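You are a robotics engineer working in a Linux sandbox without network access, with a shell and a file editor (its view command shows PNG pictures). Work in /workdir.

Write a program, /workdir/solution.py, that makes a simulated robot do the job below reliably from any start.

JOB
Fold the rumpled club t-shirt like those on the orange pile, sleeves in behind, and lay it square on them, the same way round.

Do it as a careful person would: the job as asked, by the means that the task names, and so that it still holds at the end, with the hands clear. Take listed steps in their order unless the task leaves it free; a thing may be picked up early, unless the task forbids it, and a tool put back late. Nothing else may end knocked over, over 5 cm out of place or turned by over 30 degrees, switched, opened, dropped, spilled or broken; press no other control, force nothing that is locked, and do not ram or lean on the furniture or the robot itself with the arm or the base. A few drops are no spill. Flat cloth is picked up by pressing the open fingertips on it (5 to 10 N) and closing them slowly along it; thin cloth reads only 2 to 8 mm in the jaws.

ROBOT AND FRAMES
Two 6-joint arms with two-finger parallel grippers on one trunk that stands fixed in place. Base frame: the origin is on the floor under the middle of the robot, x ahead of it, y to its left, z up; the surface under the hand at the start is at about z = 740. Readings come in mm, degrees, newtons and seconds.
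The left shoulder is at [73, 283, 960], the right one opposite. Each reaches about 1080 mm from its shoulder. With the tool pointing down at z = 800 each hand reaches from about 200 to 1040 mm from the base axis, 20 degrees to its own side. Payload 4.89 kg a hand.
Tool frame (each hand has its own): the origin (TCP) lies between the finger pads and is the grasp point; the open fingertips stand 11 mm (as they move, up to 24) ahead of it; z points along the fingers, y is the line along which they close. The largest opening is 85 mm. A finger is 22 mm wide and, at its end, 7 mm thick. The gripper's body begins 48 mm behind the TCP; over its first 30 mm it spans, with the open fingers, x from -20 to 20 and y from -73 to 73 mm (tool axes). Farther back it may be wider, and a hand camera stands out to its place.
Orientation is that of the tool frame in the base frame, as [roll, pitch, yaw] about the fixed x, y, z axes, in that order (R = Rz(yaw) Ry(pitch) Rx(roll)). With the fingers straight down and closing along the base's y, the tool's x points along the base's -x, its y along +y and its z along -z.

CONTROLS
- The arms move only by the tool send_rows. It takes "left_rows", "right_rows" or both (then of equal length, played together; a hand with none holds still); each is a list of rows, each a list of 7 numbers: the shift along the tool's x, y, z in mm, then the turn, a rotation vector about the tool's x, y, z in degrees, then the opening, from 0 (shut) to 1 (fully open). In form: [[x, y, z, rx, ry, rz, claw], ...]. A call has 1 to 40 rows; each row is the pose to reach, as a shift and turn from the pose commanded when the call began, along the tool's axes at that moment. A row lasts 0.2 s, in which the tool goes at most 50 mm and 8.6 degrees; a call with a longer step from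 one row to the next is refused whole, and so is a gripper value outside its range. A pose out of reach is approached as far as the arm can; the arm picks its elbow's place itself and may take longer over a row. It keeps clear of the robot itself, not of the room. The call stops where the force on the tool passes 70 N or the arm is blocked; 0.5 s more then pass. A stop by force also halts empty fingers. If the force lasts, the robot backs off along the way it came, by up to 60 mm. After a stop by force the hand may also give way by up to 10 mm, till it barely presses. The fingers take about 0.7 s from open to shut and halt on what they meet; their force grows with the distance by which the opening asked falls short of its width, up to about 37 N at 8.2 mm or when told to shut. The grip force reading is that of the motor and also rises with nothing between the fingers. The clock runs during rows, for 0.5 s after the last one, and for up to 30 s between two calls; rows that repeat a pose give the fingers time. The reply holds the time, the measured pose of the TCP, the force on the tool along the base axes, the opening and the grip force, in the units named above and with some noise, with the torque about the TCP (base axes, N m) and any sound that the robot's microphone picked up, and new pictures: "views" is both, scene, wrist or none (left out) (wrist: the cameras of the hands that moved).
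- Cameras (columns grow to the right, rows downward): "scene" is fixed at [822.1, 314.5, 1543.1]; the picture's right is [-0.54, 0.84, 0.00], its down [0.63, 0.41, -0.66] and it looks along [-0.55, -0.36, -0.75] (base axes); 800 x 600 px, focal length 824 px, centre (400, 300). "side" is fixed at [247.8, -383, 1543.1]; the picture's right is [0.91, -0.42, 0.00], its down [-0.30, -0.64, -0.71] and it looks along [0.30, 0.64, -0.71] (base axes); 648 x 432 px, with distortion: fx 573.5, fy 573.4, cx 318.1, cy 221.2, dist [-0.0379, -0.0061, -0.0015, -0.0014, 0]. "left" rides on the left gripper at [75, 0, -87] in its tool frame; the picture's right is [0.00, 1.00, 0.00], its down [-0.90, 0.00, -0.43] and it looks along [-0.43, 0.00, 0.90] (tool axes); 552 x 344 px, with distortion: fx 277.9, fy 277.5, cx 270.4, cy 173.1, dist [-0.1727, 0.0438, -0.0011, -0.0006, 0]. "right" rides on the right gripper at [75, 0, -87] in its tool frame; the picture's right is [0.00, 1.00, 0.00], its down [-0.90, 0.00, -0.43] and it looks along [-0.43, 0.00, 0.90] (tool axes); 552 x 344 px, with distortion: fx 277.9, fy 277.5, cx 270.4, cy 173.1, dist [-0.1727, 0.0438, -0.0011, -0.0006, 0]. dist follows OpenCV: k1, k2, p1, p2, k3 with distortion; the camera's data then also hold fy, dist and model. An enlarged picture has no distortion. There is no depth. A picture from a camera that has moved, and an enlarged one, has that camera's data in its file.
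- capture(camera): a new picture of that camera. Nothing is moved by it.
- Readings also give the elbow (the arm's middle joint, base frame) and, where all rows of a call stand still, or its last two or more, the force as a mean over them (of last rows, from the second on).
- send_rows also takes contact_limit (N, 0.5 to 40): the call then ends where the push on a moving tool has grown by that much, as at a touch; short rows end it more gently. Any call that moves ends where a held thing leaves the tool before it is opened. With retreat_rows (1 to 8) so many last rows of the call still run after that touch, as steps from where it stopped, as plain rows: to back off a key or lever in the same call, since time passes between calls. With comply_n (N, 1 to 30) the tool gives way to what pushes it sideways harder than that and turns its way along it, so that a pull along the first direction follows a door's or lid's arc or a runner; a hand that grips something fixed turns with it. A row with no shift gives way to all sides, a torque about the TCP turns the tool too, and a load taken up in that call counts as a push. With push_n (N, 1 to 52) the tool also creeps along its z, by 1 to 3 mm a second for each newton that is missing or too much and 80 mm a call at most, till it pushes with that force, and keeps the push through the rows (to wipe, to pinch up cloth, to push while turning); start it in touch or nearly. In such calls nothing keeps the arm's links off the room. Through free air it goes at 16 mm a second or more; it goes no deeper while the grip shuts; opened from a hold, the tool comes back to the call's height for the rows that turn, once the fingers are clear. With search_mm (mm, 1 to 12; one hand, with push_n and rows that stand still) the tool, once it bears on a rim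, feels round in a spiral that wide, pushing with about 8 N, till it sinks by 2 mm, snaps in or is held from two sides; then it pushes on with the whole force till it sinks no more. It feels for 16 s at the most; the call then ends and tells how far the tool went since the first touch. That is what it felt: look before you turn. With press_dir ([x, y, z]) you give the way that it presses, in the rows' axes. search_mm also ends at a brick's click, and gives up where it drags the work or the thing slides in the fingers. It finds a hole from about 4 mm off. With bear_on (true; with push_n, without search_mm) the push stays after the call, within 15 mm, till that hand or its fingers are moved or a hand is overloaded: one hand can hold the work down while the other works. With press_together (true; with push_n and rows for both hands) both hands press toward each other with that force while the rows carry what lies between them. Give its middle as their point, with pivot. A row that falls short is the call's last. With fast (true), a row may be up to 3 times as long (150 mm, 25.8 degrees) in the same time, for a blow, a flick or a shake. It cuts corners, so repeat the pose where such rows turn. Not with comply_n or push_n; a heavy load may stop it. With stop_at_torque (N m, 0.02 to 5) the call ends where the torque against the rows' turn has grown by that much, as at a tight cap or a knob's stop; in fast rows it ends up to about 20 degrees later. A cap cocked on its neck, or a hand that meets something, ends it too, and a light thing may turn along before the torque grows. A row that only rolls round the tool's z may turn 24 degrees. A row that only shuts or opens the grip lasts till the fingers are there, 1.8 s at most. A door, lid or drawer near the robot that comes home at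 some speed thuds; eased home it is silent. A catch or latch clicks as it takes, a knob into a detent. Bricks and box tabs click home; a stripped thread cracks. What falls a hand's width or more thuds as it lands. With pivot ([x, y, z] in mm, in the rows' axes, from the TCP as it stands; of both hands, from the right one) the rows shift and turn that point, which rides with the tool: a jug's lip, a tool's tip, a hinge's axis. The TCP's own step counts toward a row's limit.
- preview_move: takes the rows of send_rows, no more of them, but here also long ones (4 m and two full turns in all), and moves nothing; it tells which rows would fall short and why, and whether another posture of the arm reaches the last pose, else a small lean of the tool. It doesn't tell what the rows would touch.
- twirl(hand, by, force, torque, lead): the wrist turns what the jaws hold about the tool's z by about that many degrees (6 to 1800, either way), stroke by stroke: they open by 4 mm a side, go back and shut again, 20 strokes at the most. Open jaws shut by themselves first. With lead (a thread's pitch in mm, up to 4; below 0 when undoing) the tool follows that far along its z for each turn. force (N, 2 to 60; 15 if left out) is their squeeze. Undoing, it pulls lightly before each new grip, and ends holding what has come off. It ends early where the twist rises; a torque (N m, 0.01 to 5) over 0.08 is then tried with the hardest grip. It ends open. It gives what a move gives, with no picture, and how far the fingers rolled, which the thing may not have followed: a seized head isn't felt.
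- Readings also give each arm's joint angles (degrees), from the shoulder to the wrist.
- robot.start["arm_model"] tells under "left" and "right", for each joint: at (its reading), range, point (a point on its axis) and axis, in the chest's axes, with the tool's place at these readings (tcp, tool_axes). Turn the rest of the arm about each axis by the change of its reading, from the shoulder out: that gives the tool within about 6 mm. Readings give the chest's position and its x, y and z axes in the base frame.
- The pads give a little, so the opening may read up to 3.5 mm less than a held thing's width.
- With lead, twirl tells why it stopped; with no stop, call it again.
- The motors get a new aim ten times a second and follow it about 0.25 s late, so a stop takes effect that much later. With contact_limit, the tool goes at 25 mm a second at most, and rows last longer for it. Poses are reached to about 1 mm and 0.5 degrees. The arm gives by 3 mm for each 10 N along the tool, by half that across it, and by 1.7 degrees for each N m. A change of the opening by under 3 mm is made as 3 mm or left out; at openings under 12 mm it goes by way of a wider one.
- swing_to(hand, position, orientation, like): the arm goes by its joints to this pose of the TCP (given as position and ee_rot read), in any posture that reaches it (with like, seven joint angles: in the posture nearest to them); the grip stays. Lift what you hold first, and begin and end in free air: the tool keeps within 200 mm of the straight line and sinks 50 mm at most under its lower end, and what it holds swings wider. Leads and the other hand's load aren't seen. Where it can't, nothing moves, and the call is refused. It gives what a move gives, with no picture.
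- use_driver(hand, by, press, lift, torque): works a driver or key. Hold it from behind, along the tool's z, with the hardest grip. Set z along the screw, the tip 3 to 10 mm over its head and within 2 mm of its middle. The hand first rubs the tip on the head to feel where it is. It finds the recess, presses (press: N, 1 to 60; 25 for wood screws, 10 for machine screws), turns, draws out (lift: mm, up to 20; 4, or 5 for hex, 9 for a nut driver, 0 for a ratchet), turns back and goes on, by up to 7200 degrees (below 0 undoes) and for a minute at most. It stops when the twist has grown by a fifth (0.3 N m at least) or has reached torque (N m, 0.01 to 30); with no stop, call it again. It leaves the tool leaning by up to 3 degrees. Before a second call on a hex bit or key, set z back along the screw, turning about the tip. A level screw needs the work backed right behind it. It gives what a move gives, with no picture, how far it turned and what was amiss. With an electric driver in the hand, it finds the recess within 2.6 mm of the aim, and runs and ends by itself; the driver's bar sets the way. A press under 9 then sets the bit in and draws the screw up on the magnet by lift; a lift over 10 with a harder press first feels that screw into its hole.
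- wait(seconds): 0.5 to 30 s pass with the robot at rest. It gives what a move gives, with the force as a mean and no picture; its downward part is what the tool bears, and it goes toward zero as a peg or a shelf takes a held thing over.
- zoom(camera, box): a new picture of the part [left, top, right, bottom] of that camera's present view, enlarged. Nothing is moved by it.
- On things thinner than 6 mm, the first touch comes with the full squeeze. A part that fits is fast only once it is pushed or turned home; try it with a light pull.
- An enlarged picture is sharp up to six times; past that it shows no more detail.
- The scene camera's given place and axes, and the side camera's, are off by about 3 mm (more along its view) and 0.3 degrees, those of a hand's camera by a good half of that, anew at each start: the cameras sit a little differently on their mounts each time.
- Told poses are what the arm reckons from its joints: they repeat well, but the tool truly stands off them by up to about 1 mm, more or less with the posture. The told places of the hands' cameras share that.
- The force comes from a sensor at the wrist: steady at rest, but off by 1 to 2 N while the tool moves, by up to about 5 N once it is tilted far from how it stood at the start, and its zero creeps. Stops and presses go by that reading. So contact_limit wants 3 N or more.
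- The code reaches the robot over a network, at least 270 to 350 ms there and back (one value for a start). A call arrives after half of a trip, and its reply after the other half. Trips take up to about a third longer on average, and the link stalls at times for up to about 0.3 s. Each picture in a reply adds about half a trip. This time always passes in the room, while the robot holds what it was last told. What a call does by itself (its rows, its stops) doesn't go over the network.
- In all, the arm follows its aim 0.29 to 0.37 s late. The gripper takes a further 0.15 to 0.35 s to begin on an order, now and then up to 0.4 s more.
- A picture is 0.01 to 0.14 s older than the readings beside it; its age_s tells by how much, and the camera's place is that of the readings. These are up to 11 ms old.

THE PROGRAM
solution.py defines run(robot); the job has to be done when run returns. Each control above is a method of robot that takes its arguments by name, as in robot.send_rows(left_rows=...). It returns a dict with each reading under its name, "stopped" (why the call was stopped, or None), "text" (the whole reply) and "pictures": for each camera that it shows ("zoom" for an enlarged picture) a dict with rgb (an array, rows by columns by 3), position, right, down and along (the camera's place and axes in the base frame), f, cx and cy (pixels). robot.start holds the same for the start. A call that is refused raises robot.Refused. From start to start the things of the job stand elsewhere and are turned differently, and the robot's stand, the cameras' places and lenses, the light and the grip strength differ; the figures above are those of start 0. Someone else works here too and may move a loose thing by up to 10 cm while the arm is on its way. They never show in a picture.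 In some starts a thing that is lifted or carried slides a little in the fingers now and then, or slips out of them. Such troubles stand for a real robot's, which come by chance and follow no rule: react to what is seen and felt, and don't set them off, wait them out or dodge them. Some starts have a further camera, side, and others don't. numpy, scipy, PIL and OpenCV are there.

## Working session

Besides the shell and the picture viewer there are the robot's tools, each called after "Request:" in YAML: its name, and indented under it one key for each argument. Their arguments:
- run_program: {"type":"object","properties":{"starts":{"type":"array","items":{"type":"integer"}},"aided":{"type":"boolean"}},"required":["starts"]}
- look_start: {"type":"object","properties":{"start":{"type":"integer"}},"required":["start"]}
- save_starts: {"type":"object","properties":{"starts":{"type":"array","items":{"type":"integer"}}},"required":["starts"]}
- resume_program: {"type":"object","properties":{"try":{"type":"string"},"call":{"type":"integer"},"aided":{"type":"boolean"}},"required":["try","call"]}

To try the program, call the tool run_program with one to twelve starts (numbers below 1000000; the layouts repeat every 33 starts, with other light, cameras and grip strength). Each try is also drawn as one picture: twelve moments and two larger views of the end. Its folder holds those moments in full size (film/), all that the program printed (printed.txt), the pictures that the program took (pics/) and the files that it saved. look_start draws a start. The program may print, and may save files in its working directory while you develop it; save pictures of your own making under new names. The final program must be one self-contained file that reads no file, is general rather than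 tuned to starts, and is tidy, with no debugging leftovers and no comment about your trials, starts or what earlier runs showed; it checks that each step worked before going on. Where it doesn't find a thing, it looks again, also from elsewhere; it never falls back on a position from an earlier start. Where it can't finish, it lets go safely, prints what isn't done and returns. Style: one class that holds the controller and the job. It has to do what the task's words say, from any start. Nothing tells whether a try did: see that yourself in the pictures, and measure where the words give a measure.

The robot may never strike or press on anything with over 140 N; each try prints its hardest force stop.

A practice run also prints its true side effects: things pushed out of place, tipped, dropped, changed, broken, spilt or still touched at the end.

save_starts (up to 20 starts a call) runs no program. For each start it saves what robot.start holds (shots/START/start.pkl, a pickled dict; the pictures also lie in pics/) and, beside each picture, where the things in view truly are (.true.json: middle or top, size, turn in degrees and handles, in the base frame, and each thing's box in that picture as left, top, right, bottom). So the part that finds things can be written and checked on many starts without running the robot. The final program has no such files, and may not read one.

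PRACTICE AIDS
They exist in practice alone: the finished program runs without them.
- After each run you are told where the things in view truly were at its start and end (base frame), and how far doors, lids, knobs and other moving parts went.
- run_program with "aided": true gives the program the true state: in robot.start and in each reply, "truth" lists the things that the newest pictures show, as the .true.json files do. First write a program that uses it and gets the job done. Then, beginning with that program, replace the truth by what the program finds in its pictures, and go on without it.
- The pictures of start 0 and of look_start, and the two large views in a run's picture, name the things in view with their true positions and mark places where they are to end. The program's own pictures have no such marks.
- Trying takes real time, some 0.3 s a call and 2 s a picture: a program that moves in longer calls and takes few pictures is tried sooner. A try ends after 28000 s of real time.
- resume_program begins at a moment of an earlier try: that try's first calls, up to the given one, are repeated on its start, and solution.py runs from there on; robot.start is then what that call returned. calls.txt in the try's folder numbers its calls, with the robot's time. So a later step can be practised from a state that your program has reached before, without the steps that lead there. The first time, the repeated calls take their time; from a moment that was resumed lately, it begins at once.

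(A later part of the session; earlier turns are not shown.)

```bash
cd /workdir; ls; ls dev; cat dev/build.sh; wc -l dev/*.py
```

```text
dev
pics
runs
shots
solution.py
start0
arms.py
base0.py
build.sh
devtail.py
e1.py
e2.py
e3.py
e4.py
e5.py
e6.py
e7.py
fit.py
fit2.py
fit3.py
fit4.py
layouts.json
m0.txt
m1.py
m1.txt
m2.txt
m_0.txt
m_10.txt
m_15.txt
m_5.txt
main.py
main_v1.py
main_v2.py
meas.py
mock.py
probe.pkl
probe.py
probe2.py
probe3.py
show.py
t1.py
t2.py
t3.py
t4.py
t5.py
t_hem.py
tab.py
util.py
var.py
vs.py
#!/bin/bash
cat main.py devtail.py $1 > ../solution.py
    26 dev/arms.py
   117 dev/base0.py
   142 dev/devtail.py
    15 dev/e1.py
    39 dev/e2.py
     9 dev/e3.py
    20 dev/e4.py
    13 dev/e5.py
    24 dev/e6.py
   114 dev/e7.py
    27 dev/fit.py
    19 dev/fit2.py
    26 dev/fit3.py
    22 dev/fit4.py
    14 dev/m1.py
  1048 dev/main.py
   892 dev/main_v1.py
   986 dev/main_v2.py
    27 dev/meas.py
    93 dev/mock.py
    54 dev/probe.py
    32 dev/probe2.py
    42 dev/probe3.py
    14 dev/show.py
    37 dev/t1.py
    15 dev/t2.py
     8 dev/t3.py
    23 dev/t4.py
    18 dev/t5.py
    42 dev/t_hem.py
    21 dev/tab.py
    40 dev/util.py
    27 dev/var.py
    22 dev/vs.py
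  4068 total
```

```bash
cd /workdir/dev; sed -n 1,520p main.py
```

```text
"""Folds the rumpled t-shirt like those on the pile and lays it square on them.

Points and directions on the table are complex numbers, x + iy, in mm. A pose
is the array [x, y, z of the shut fingertips, yaw, lean x, lean y, opening]; the
lean is the way, and the angle in degrees, by which the hand is off the vertical.
"""
from contextlib import suppress
from types import SimpleNamespace

import cv2
import numpy as np
from scipy.ndimage import gaussian_filter1d, map_coordinates, maximum_filter1d
from scipy.spatial.transform import Rotation

HANDS = {"left": 1, "right": -1}
POINTING_DOWN = Rotation.from_euler("y", 180, degrees=True)
TABLE = 740.0
TRAVEL = 870.0           # height at which empty hands pass over everything
HANG = 1320.0            # height at which the shirt hangs clear of the table
OPEN = 85.0
TIP = 24.0               # TCP to the shut fingertips
WRIST = 266.0            # shut fingertips to the wrist
WRIST_ASIDE, WRIST_AHEAD = 134.0, 100.0
WRIST_TURN = 165.0
ARM_RANGE = (105.0, 798.0)
MOST_LEAN = 35.0
HEM, LENGTH, SPAN = 335.0, 487.0, 540.0   # the shirt when it lies flat
HEM_TAPER, SHOULDER_TAPER = 1.0, 23.0     # the folds lie this far inside the pile's edges, as they ease out later
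TIME_LIMIT = 1500.0


def turn(degrees):
    return np.exp(1j * np.radians(degrees))


def heading(direction):
    return np.degrees(np.angle(direction))


def unit(direction):
    return direction / abs(direction)


def make_pose(point, z, yaw, lean=0j, opening=0.0):
    return np.array([point.real, point.imag, z, yaw, lean.real, lean.imag, opening])


def point_of(pose):
    return pose[..., 0] + 1j * pose[..., 1]


def lean_of(pose):
    return pose[..., 4] + 1j * pose[..., 5]


class ShirtFolder:
    """The two arms' controller, the seeing, and the job.

    A step that goes wrong raises RuntimeError; the job then puts the cloth down,
    looks at it afresh and goes on from whatever state it is in.
    """

    def __init__(self, robot):
        self.robot = robot
        self.reading = robot.start
        chest = np.array(robot.start["chest position"], float)
        self.shoulder = {h: chest + robot.start["arm_model"][h]["point"][0] for h in HANDS}
        self.opening = {h: min(OPEN, robot.start[h + "_width"]) for h in HANDS}
        self.empty_width = dict.fromkeys(HANDS, 0.0)
        self.rng = np.random.default_rng(0)
        self.lead, self.aid = HANDS     # the hand on the shirt's side, the hand on the pile's side
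        self.pile = None
        self.pile_top = TABLE + 40
        self.pile_bare = False          # whether the last look showed the pile whole, with nothing on it
        self.near_edge = None
        self.far_wall = self.side_wall = np.inf
        self.whereabouts = None         # middle of the shirt, as last seen or laid
        self.frame = None               # hem's middle and way to the collar, once it lay flat
        self.tries = dict.fromkeys(("toss", "hem", "flap", "stack"), 0)
        self.troubles = 0               # steps in a row that went wrong

    # ------------------------------------------------------------------ arms

    @staticmethod
    def tool(poses):
        """TCP positions and rotations of an array of poses."""
        zero = np.zeros(len(poses))
        rotation = (Rotation.from_rotvec(np.c_[-poses[:, 5], poses[:, 4], zero], degrees=True)
                    * Rotation.from_rotvec(np.c_[zero, zero, poses[:, 3]], degrees=True) * POINTING_DOWN)
        return poses[:, :3] - rotation.apply([0, 0, TIP]), rotation

    def from_base(self, hand, point):
        return point - complex(*self.shoulder[hand][:2])

    def arm_heading(self, hand, point):
        return heading(self.wrist(hand, point, 0, 0j)[0])

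    def wrist_yaw(self, hand, point, yaw):
        """The yaw, give or take whole turns, that the wrist can take at this point."""
        ahead = self.arm_heading(hand, point)
        return ahead + heading(turn(yaw - ahead))

    def pose(self, hand):
        """The hand's pose as it is read."""
        rotation = Rotation.from_euler("xyz", self.reading[hand + "_ee_rot"], degrees=True)
        up = rotation.apply([0, 0, -1])
        tip = np.array(self.reading[hand + "_position"]) - TIP * up
        lean = turn(heading(complex(*up[:2]))) * np.degrees(np.arccos(min(up[2], 1.0)))
        upright = Rotation.from_rotvec([lean.imag, -lean.real, 0], degrees=True) * rotation
        yaw = (upright * POINTING_DOWN.inv()).as_rotvec(degrees=True)[2]
        point = point_of(tip)
        return make_pose(point, tip[2], self.wrist_yaw(hand, point, yaw), lean, self.opening[hand])

    def wrist(self, hand, point, z, lean):
        """The heading of the arm's plane, and the forearm's end in that plane as out + i up."""
        angle = np.radians(abs(lean))
        up = np.sin(angle) * turn(heading(lean))
        flange = self.from_base(hand, point) + WRIST * up
        out = np.sqrt(np.maximum(abs(flange) ** 2 - WRIST_ASIDE ** 2, 0))
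        plane = flange / (out - 1j * HANDS[hand] * WRIST_ASIDE)
        tilt = np.arctan2((up * plane.conj()).real, np.cos(angle))
        height = z - self.shoulder[hand][2] + WRIST * np.cos(angle)
        return plane, out + 1j * height - WRIST_AHEAD * np.exp(-1j * tilt)

    def leaned(self, hand, poses, way=None, slack=0.0):
        """The poses, each with the least added lean that brings it in reach; else None."""
        poses = np.array(poses, float, ndmin=2)
        point = point_of(poses)[:, None]
        extra = np.array(sorted(np.arange(-90, 90.5, 0.5), key=abs))
        lean = lean_of(poses)[:, None] + extra * (unit(self.from_base(hand, point)) if way is None else way)
        lean *= MOST_LEAN / np.maximum(abs(lean), MOST_LEAN)
        wrist = self.wrist(hand, point, poses[:, 2:3], lean)[1]
        side = HANDS[self.lead]
        foremost = point.real + np.maximum(50, 70 + WRIST * np.radians(lean.real))
        outermost = side * point.imag + np.maximum(110, 70 + WRIST * np.radians(side * lean.imag))
        miss = np.max([ARM_RANGE[0] - wrist.real, 170 - abs(wrist), abs(wrist) - ARM_RANGE[1],
                       foremost - self.far_wall, outermost - self.side_wall], axis=0).clip(0)
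        if miss.min(axis=1).max() > slack:
            return None
        lean = lean[np.arange(len(poses)), miss.argmin(axis=1)]
        ahead = self.arm_heading(hand, point[:, 0])
        poses[:, 3:6] = np.c_[poses[:, 3].clip(ahead - WRIST_TURN, ahead + WRIST_TURN), lean.real, lean.imag]
        return poses

    def reaches(self, paths):
        return all(self.leaned(hand, path) is not None for hand, path in paths.items())

    def rows_along(self, paths, step=46.0, swing=7.8):
        """One pose a row for each hand, along straight legs through the paths' poses; None if out of reach."""
        last = {hand: self.pose(hand) for hand in paths}
        rows = {hand: [last[hand]] for hand in paths}
        for goals in zip(*paths.values()):
            legs, cost = {}, np.full(40, 1e-6)
            for hand, goal in zip(paths, goals):
                leg = self.leaned(hand, np.linspace(last[hand], goal, 41)[1:], slack=10)
                if leg is None:
                    return None
                last[hand], legs[hand] = goal, np.vstack([rows[hand][-1], leg])
                position, rotation = self.tool(legs[hand])
                cost = np.max([cost, np.linalg.norm(np.diff(position, axis=0), axis=1) / step,
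                               np.degrees((rotation[:-1].inv() * rotation[1:]).magnitude()) / swing], axis=0)
            spent = np.r_[0, np.cumsum(cost)]
            marks = np.linspace(0, spent[-1], int(np.ceil(spent[-1])) + 1)[1:]
            for hand, leg in legs.items():
                rows[hand].extend(np.transpose([np.interp(marks, spent, column) for column in leg.T]))
        return {hand: np.array(poses[1:]) for hand, poses in rows.items()}

    def as_call(self, rows):
        """Poses as the robot takes them: shifts and turns along the tools' present axes."""
        call = {}
        for hand, poses in rows.items():
            position, rotation = self.tool(poses)
            origin, axes = self.tool(self.pose(hand)[None])
            back = axes[0].inv()
            call[hand + "_rows"] = np.c_[back.apply(position - origin), (back * rotation).as_rotvec(degrees=True),
                                         np.clip(poses[:, 6] / OPEN, 0, 1)].tolist()
        return call

    def preview(self, rows):
        """What the robot says it would make of the rows."""
        count = len(next(iter(rows.values())))
        picks = np.linspace(count - 1, 0, min(count, 40))[::-1].round().astype(int)
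        return self.robot.preview_move(**self.as_call({hand: poses[picks] for hand, poses in rows.items()}))["text"]

    def can_follow(self, paths):
        """Whether the hands can go through their paths from where they are, clear of each other."""
        rows = self.reaches(paths) and self.rows_along(paths)
        return bool(rows) and "fall short" not in self.preview(rows)

    def play(self, rows, **options):
        """Sends poses as rows and checks that the hands got there, or to the touch that was asked for."""
        for first in range(0, len(next(iter(rows.values()))), 40):
            part = {hand: np.array(poses[first:first + 40]) for hand, poses in rows.items()}
            self.reading = self.robot.send_rows(**self.as_call(part), **options)
            self.opening.update({hand: poses[-1, 6] for hand, poses in part.items()})
            stopped = self.reading["stopped"]
            if stopped and "as much as was asked" in stopped:
                return
            if stopped:
                raise RuntimeError(stopped)
            for hand, poses in part.items():
                if np.linalg.norm(self.pose(hand)[:3] - poses[-1, :3]) > (40 if "push_n" in options else 16):
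                    raise RuntimeError(f"the {hand} hand fell short")

    def move(self, paths, step=46.0, **options):
        """Moves the hands together, each through its list of poses, leaning apart if the arms would meet."""
        for splay in (0, 10, 20, 32):
            splayed = {hand: np.add(path, make_pose(0j, 0, 0, 1j * HANDS[hand] * splay)) for hand, path in paths.items()}
            rows = self.rows_along(splayed, step, 22.0 if options.get("fast") else 7.8)
            if rows is None:
                raise RuntimeError("a hand cannot reach its goal")
            if "other arm" not in self.preview(rows):
                self.play(rows, **options)
                return
        raise RuntimeError("the arms would meet")

    def shifted(self, hand, shift=0j, rise=0.0, opening=None):
        pose = self.pose(hand)
        pose[:3] += shift.real, shift.imag, rise
        if opening is not None:
            pose[6] = opening
        return pose

    # ----------------------------------------------------------------- grips

    def holds(self, hand):
        return self.opening[hand] == 0 and 0.3 < self.reading[hand + "_width"] - self.empty_width[hand] < 20

    def check_hold(self, hands):
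        for hand in hands:
            if not self.holds(hand):
                raise RuntimeError(f"the {hand} hand holds no cloth")

    @staticmethod
    def grip(spot, sweep, width=40.0, lean=None, surface=TABLE):
        """A pinch: one finger stands at the spot, the other sweeps the cloth up to it.

        A surface above the table is the highest that the cloth may lie; the fingers feel for it from there.
        """
        return SimpleNamespace(spot=spot, sweep=sweep, width=width, surface=surface,
                               lean=-3 * sweep if lean is None else lean)

    def hand_fits(self, pose):
        """Whether fingers, knuckles and camera keep clear of the pile and the wall."""
        position, rotation = self.tool(pose[None])
        finger = pose[6] / 2
        parts = position + rotation[0].apply([[x * wide + ahead, y * across, z] for x in (-1, 1) for y in (-1, 1)
                                              for wide, ahead, across, z in ((11, 0, finger + 8, 18), (14, 0, finger + 24, -20),
                                                                             (20, 0, 73, -48), (20, 80, 25, -65))])
        low = (point_of(parts[parts[:, 2] < self.pile_top + 12]) - self.pile.middle) / self.pile.axis
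        on_pile = (abs(low.real) < self.pile.length / 2 + 20) & (abs(low.imag) < self.pile.width / 2 + 20)
        return parts[:, 0].max() < self.far_wall - 10 and (pose[2] > self.pile_top - 5 or not on_pile.any())

    def stance(self, hand, grip, camera_way=None):
        """The pose with the open fingertips pressed on the grip's place; None if there is none."""
        if camera_way is None:
            camera_way = -1 + 0.6j * HANDS[hand]
        ahead = self.arm_heading(hand, grip.spot)
        yaws = [self.wrist_yaw(hand, grip.spot, heading(grip.sweep) + quarter) for quarter in (90, -90)]
        yaw = min((y for y in yaws if abs(y - ahead) < WRIST_TURN - 10), key=lambda y: (turn(y) / camera_way).real)
        pose = make_pose(grip.spot - grip.sweep * grip.width / 2, grip.surface, yaw, grip.lean, grip.width)
        poses = self.leaned(hand, [pose, pose + make_pose(grip.sweep * grip.width / 2, 25, 0)], 1j * grip.sweep)
        if poses is None:
            return None
        pose[4:6] = max(poses[:, 4:6], key=np.linalg.norm)
        rotation = self.tool(pose[None])[1][0]
        finger = 57.15 * np.sqrt(1 - (grip.width / 114.3 - 0.092) ** 2) - 32.4 - TIP
        tips = rotation.apply([[x, y * (grip.width / 2 + 7), finger] for x in (-11, 11) for y in (-1, 1)])
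        pose[2] -= tips[:, 2].min() + 1
        return pose if self.hand_fits(pose) else None

    def stances(self, grips):
        """A stance for each hand, with the cameras turned apart; None if a hand has none."""
        middle = np.mean([grip.spot for grip in grips.values()])
        apart = len(grips) == 2 and abs(grips["left"].spot - middle) < 160
        stances = {hand: self.stance(hand, grip, grip.spot - middle if apart else None)
                   for hand, grip in grips.items()}
        return None if any(stance is None for stance in stances.values()) else stances

    def descents(self, stances, heights=(TRAVEL - TABLE, 0)):
        """Paths down to the stances, by way of these heights above them; an idle hand keeps aside."""
        return {hand: [self.drawn_in(hand, stances[hand] + make_pose(0j, height, 0)) if hand in stances
                       else self.parked(hand) for height in heights] for hand in HANDS}

    def can_pinch(self, grips):
        stances = self.stances(grips)
        return stances is not None and self.can_follow(self.descents(stances))

    def pinch(self, grips):
        """Pinches the cloth up with one hand or both."""
        stances = self.stances(grips)
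        if stances is None:
            raise RuntimeError("the cloth is out of reach")
        rise = max(grip.surface for grip in grips.values()) - TABLE
        self.move(self.descents(stances, [TRAVEL - TABLE]))
        self.move(self.descents(stances, [55]))
        self.play(self.rows_along({hand: path for hand, path in self.descents(stances, [28, 10, -rise]).items()
                                   if hand in grips}), contact_limit=8 if rise else 14)
        if any(self.pose(hand)[2] > stances[hand][2] + 20 for hand in grips):
            raise RuntimeError("a finger came down on something")
        closing = {}
        for hand, grip in grips.items():
            widths = np.r_[np.linspace(grip.width, 12, int(grip.width / 6))[1:], 0, 0, 0]
            ways = np.minimum(np.arange(len(widths)) * 6.0, grip.width) / 2
            closing[hand] = [self.shifted(hand, grip.sweep * way, 0, width) for way, width in zip(ways, widths)]
        self.play(closing, push_n=6)
        loose = [hand for hand in grips if self.reading[hand + "_gripper_force"] < 12]
        if loose:
            self.play({hand: [self.shifted(hand, opening=3.2), self.shifted(hand, opening=0)] for hand in loose})
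        self.check_hold(grips)

    def let_go(self, ways, opening=32.0):
        """Opens the hands and lifts each off, brushing the freed edge along its way."""
        self.play({hand: [self.shifted(hand, 0j, 3, opening)] * 4 for hand in ways})
        paths = {}
        for hand, way in ways.items():
            off = self.drawn_in(hand, self.shifted(hand, 35 * way, 40))
            paths[hand] = [off, self.drawn_in(hand, make_pose(point_of(off), max(TRAVEL, off[2]), off[3], 0j, opening))]
        self.move(paths)

    def drawn_in(self, hand, pose):
        """The pose, shifted toward the hand's parking place as far as reach demands."""
        for point in np.linspace(point_of(pose), point_of(self.parked(hand)), 100):
            pose = make_pose(point, pose[2], pose[3], lean_of(pose), pose[6])
            if self.reaches({hand: [pose]}):
                break
        return pose

    def parked(self, hand):
        return make_pose(complex(*self.shoulder[hand][:2]) + 380, 1050, 0, 0j, OPEN)

    # ---------------------------------------------------------------- seeing

    def viewpoint(self, hand, target, height):
        """A pose from which the hand's camera looks down on the target, or toward it."""
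        for point in np.linspace(target, point_of(self.parked(hand)), 30):
            lean = 14 - np.degrees(np.arctan((target - point).real / (height + 100 - TABLE)))
            pose = make_pose(point + 30, height, 0, complex(lean), OPEN)
            reached = self.leaned(hand, pose)
            if reached is not None and abs(lean_of(reached[0]) - lean) < 1:
                break
        return pose

    def chart(self, hand, middle, z, region=None, half=520):
        """A map of the plane z at 1 mm a pixel, drawn from the hand's camera.

        With a region (points round it), that part is drawn from enlarged pictures.
        """
        lens = self.robot.start["pictures"][hand]
        rows, columns = lens["rgb"].shape[:2]
        corner = middle - half * (1 + 1j)
        view = SimpleNamespace(corner=corner, image=np.zeros((2 * half, 2 * half, 3), np.uint8),
                               seen=np.zeros((2 * half, 2 * half), bool))

        def draw(box):
            picture = self.robot.zoom(camera=hand, box=[int(v) for v in box])["pictures"]["zoom"]
            axes = np.array([picture["right"], picture["down"], picture["along"]], float)
            view.eye = np.array(picture["position"], float)
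            plane = np.c_[[0, 1, 0], [1, 0, 0], np.array([corner.real, corner.imag, z]) - view.eye]
            to_picture = np.array([[picture["f"], 0, picture["cx"]], [0, picture["f"], picture["cy"]], [0, 0, 1]])
            down, across = np.indices(picture["rgb"].shape[:2])
            down, across = (down - picture["cy"]) / picture["f"], (across - picture["cx"]) / picture["f"]
            past_fingers = ((down < 0.1) | (abs(across) < 0.32)) & (down < 0.5)
            layers = cv2.warpPerspective(np.dstack([picture["rgb"], 255 * past_fingers]).astype(np.uint8),
                                         to_picture @ axes @ plane, view.seen.shape,
                                         flags=cv2.INTER_LINEAR | cv2.WARP_INVERSE_MAP)
            fresh = layers[..., 3] == 255
            view.image[fresh], view.seen[fresh] = layers[..., :3][fresh], True
            return axes

        axes = draw([0, 0, columns, rows])
        if region is not None:
            rays = (np.c_[region.real, region.imag, np.full(len(region), z)] - view.eye) @ axes.T
            rays = rays[:, :2] / rays[:, 2:]
            pixels = lens["f"] * rays * (1 + lens["dist"][0] * np.minimum((rays ** 2).sum(1), 1))[:, None]
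            pixels += lens["cx"], lens["cy"]
            low, high = pixels.min(axis=0) - 12, pixels.max(axis=0) + 12
            size = np.array([columns, rows]) / 2.6
            counts = np.ceil((high - low) / (0.94 * size)).astype(int)
            for index in np.ndindex(*counts):
                start = low + (high - low) * (np.array(index) + 0.5) / counts - size / 2
                start = np.clip(start, 0, [columns, rows] - size)
                draw([*start, *(start + size)])
        red, green, blue = cv2.split(cv2.GaussianBlur(view.image.astype(np.float32), (0, 0), 1))
        view.orange = (blue < 0.45 * red) & (green < 0.72 * red) & (red > 30)
        return view

    @staticmethod
    def sample(view, layer, points):
        points = points - view.corner
        return map_coordinates(layer.astype(np.float32), [points.real, points.imag], order=1)

    def garments(self, view):
        """The orange patches of a map, largest first, each with its outline and its print."""
        solid = cv2.morphologyEx(view.orange.astype(np.uint8), cv2.MORPH_OPEN, np.ones((5, 5), np.uint8))
        contours = cv2.findContours(solid, cv2.RETR_EXTERNAL, cv2.CHAIN_APPROX_NONE)[0]
        unseen = cv2.dilate((~view.seen).astype(np.uint8), np.ones((9, 9), np.uint8), borderValue=1)
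        found = []
        for contour in sorted(contours, key=cv2.contourArea, reverse=True):
            if cv2.contourArea(contour) < 4000:
                break
            mask = cv2.drawContours(np.zeros_like(solid), [contour], -1, 1, cv2.FILLED) > 0
            red, green, _ = np.median(view.image[mask], axis=0)
            if green > 0.6 * red:
                continue
            white = point_of(np.argwhere(mask & ~view.orange & (view.image[..., 1] > 1.5 * green))) + view.corner
            line = gaussian_filter1d(contour[:, 0, ::-1].astype(float), 2, axis=0, mode="wrap")
            line = point_of(np.vstack([line, line[:1]])) + view.corner
            run = np.r_[0, np.cumsum(abs(np.diff(line)))]
            line = np.interp(np.arange(0, run[-1], 2), run, line)
            if (line.conj() * np.roll(line, -1)).imag.sum() < 0:
                line = line[::-1]
            found.append(SimpleNamespace(
                view=view, mask=mask, area=mask.sum(), outline=line, whole=not unseen[mask].any(),
                middle=complex(line.real.min() + line.real.max(), line.imag.min() + line.imag.max()) / 2,
                inward=1j * unit(np.roll(line, -6) - np.roll(line, 6) + 1e-9),
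                white=white, logo=white.mean() if len(white) > 600 else None))
        return found

    @staticmethod
    def edge(points, stations):
        """How far the outline goes along its second axis, at stations along its first."""
        near = abs(points.real - np.reshape(stations, (-1, 1))) < 2.5
        return np.where(near, points.imag, -1e3).max(axis=1)

    def fit_box(self, outline, axis):
        """Middle, axis, length and width of a folded garment that lies about along the axis."""
        middle = outline.mean()
        for _ in range(3):
            local = (outline - middle) / axis
            stations = np.linspace(0.7 * local.real.min(), 0.7 * local.real.max(), 25)
            left, right = self.edge(local, stations), -self.edge(local.conj(), stations)
            slope, offset = np.polyfit(stations, (left + right) / 2, 1)
            width = np.median(left - right)
            across = np.linspace(-0.35, 0.35, 25) * width
            front = np.percentile(self.edge(1j * local, across), 75)
            back = -np.percentile(self.edge(-1j * local, across), 75)
            middle, axis = middle + axis * complex((front + back) / 2, offset), axis * unit(1 + 1j * slope)
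        local = (outline - middle) / axis
        return SimpleNamespace(middle=middle, axis=axis, length=front - back, width=width,
                               sticks_out=max(abs(local.real).max() - (front - back) / 2,
                                              abs(local.imag).max() - width / 2))

    def as_packet(self, garment):
        """The garment's box, its axis toward the collar, if it is folded with the print up."""
        if garment.logo is None or not garment.whole or not 38000 < garment.area < 72000:
            return None
        angle = cv2.minAreaRect(np.c_[garment.outline.real, garment.outline.imag].astype(np.float32))[2]
        axes = turn(angle + np.arange(0, 360, 90))
        box = self.fit_box(garment.outline, axes[((garment.outline.mean() - garment.logo) / axes).real.argmax()])
        box.logo, box.print_area = garment.logo, len(garment.white)
        return box if garment.area > 0.88 * box.length * box.width and box.sticks_out < 30 else None

    @staticmethod
    def rim(box, margin=0.0):
        """Points round a box."""
        corners = np.array([1 + 1j, -1 + 1j, -1 - 1j, 1 - 1j, 1 + 1j])
        points = np.interp(np.linspace(0, 4, 41), np.arange(5), corners)
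        return box.middle + box.axis * (points.real * (box.length / 2 + margin)
                                        + 1j * points.imag * (box.width / 2 + margin))

    def see_pile(self, middle, z):
        """The orange patch with a print that lies about at the pile's place, or None."""
        view = self.chart(self.aid, middle, z, middle + 175 * turn(np.arange(0, 360, 45)), 330)
        patches = [g for g in self.garments(view) if g.logo is not None and abs(g.outline - middle).min() < 170]
        return min(patches, key=lambda g: abs(g.logo - middle), default=None)

    def follow_pile(self):
        """Finds the pile anew: by its outline if it lies free, else by its print."""
        patch = self.see_pile(self.pile.middle, self.pile_top)
        box = patch and self.as_packet(patch)
        self.pile_bare = bool(box) and max(abs(box.length - self.pile.length), abs(box.width - self.pile.width)) < 8
        if self.pile_bare:
            self.pile = box
        elif patch:
            logo = self.pile.logo
            for reach in (160, 110, 80):
                white = patch.white[abs(patch.white - logo) < reach]
                logo = white.mean() if len(white) else logo
            if abs(len(white) / self.pile.print_area - 1) < 0.15 and abs(logo - self.pile.logo) > 25:
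                self.pile.middle += logo - self.pile.logo
                self.pile.logo = logo

    def see_shirt(self, region=None):
        """The shirt on the table from where the leading hand stands, or None."""
        view = self.chart(self.lead, self.whereabouts, TABLE + 6, region)
        foot, eye = self.rim(self.pile, 10), point_of(view.eye)
        top = eye + (foot - eye) * (view.eye[2] - TABLE) / (view.eye[2] - self.pile_top)
        pile = np.r_[foot, top] - view.corner
        hidden = cv2.fillConvexPoly(np.zeros(view.seen.shape, np.uint8),
                                    cv2.convexHull(np.c_[pile.imag, pile.real].astype(np.int32)), 1)
        view.orange &= hidden == 0
        shirts = [g for g in self.garments(view) if g.middle.real > self.near_edge - 30]
        return shirts[0] if shirts and shirts[0].area > 9000 else None

    def look(self):
        """Raises both cameras, finds the pile anew and returns the shirt, or None."""
        elsewhere = [self.place() + LENGTH / 2 + shift for shift in (0, 250j, -150j, 200)]
        shirt = None
        for attempt in range(6):
            side = HANDS[self.lead]
            over_shirt = self.viewpoint(self.lead, self.whereabouts, 1265)
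            apart = max(0.0, 330 - side * (over_shirt[1] - self.pile.middle.imag))
            self.move({self.lead: [over_shirt],
                       self.aid: [self.viewpoint(self.aid, self.pile.middle - 1j * side * apart, 1130)]})
            if attempt == 0:
                self.follow_pile()
            shirt = self.see_shirt()
            if shirt is None and not elsewhere:
                return None
            if shirt is None:
                self.whereabouts = elsewhere.pop(0)
                continue
            centred = abs(shirt.middle - self.whereabouts) < (90 if shirt.whole else 20)
            self.whereabouts = shirt.middle
            if centred:
                break
        return shirt and self.see_shirt(shirt.outline)

    def table_edge(self, view, start, way, band):
```

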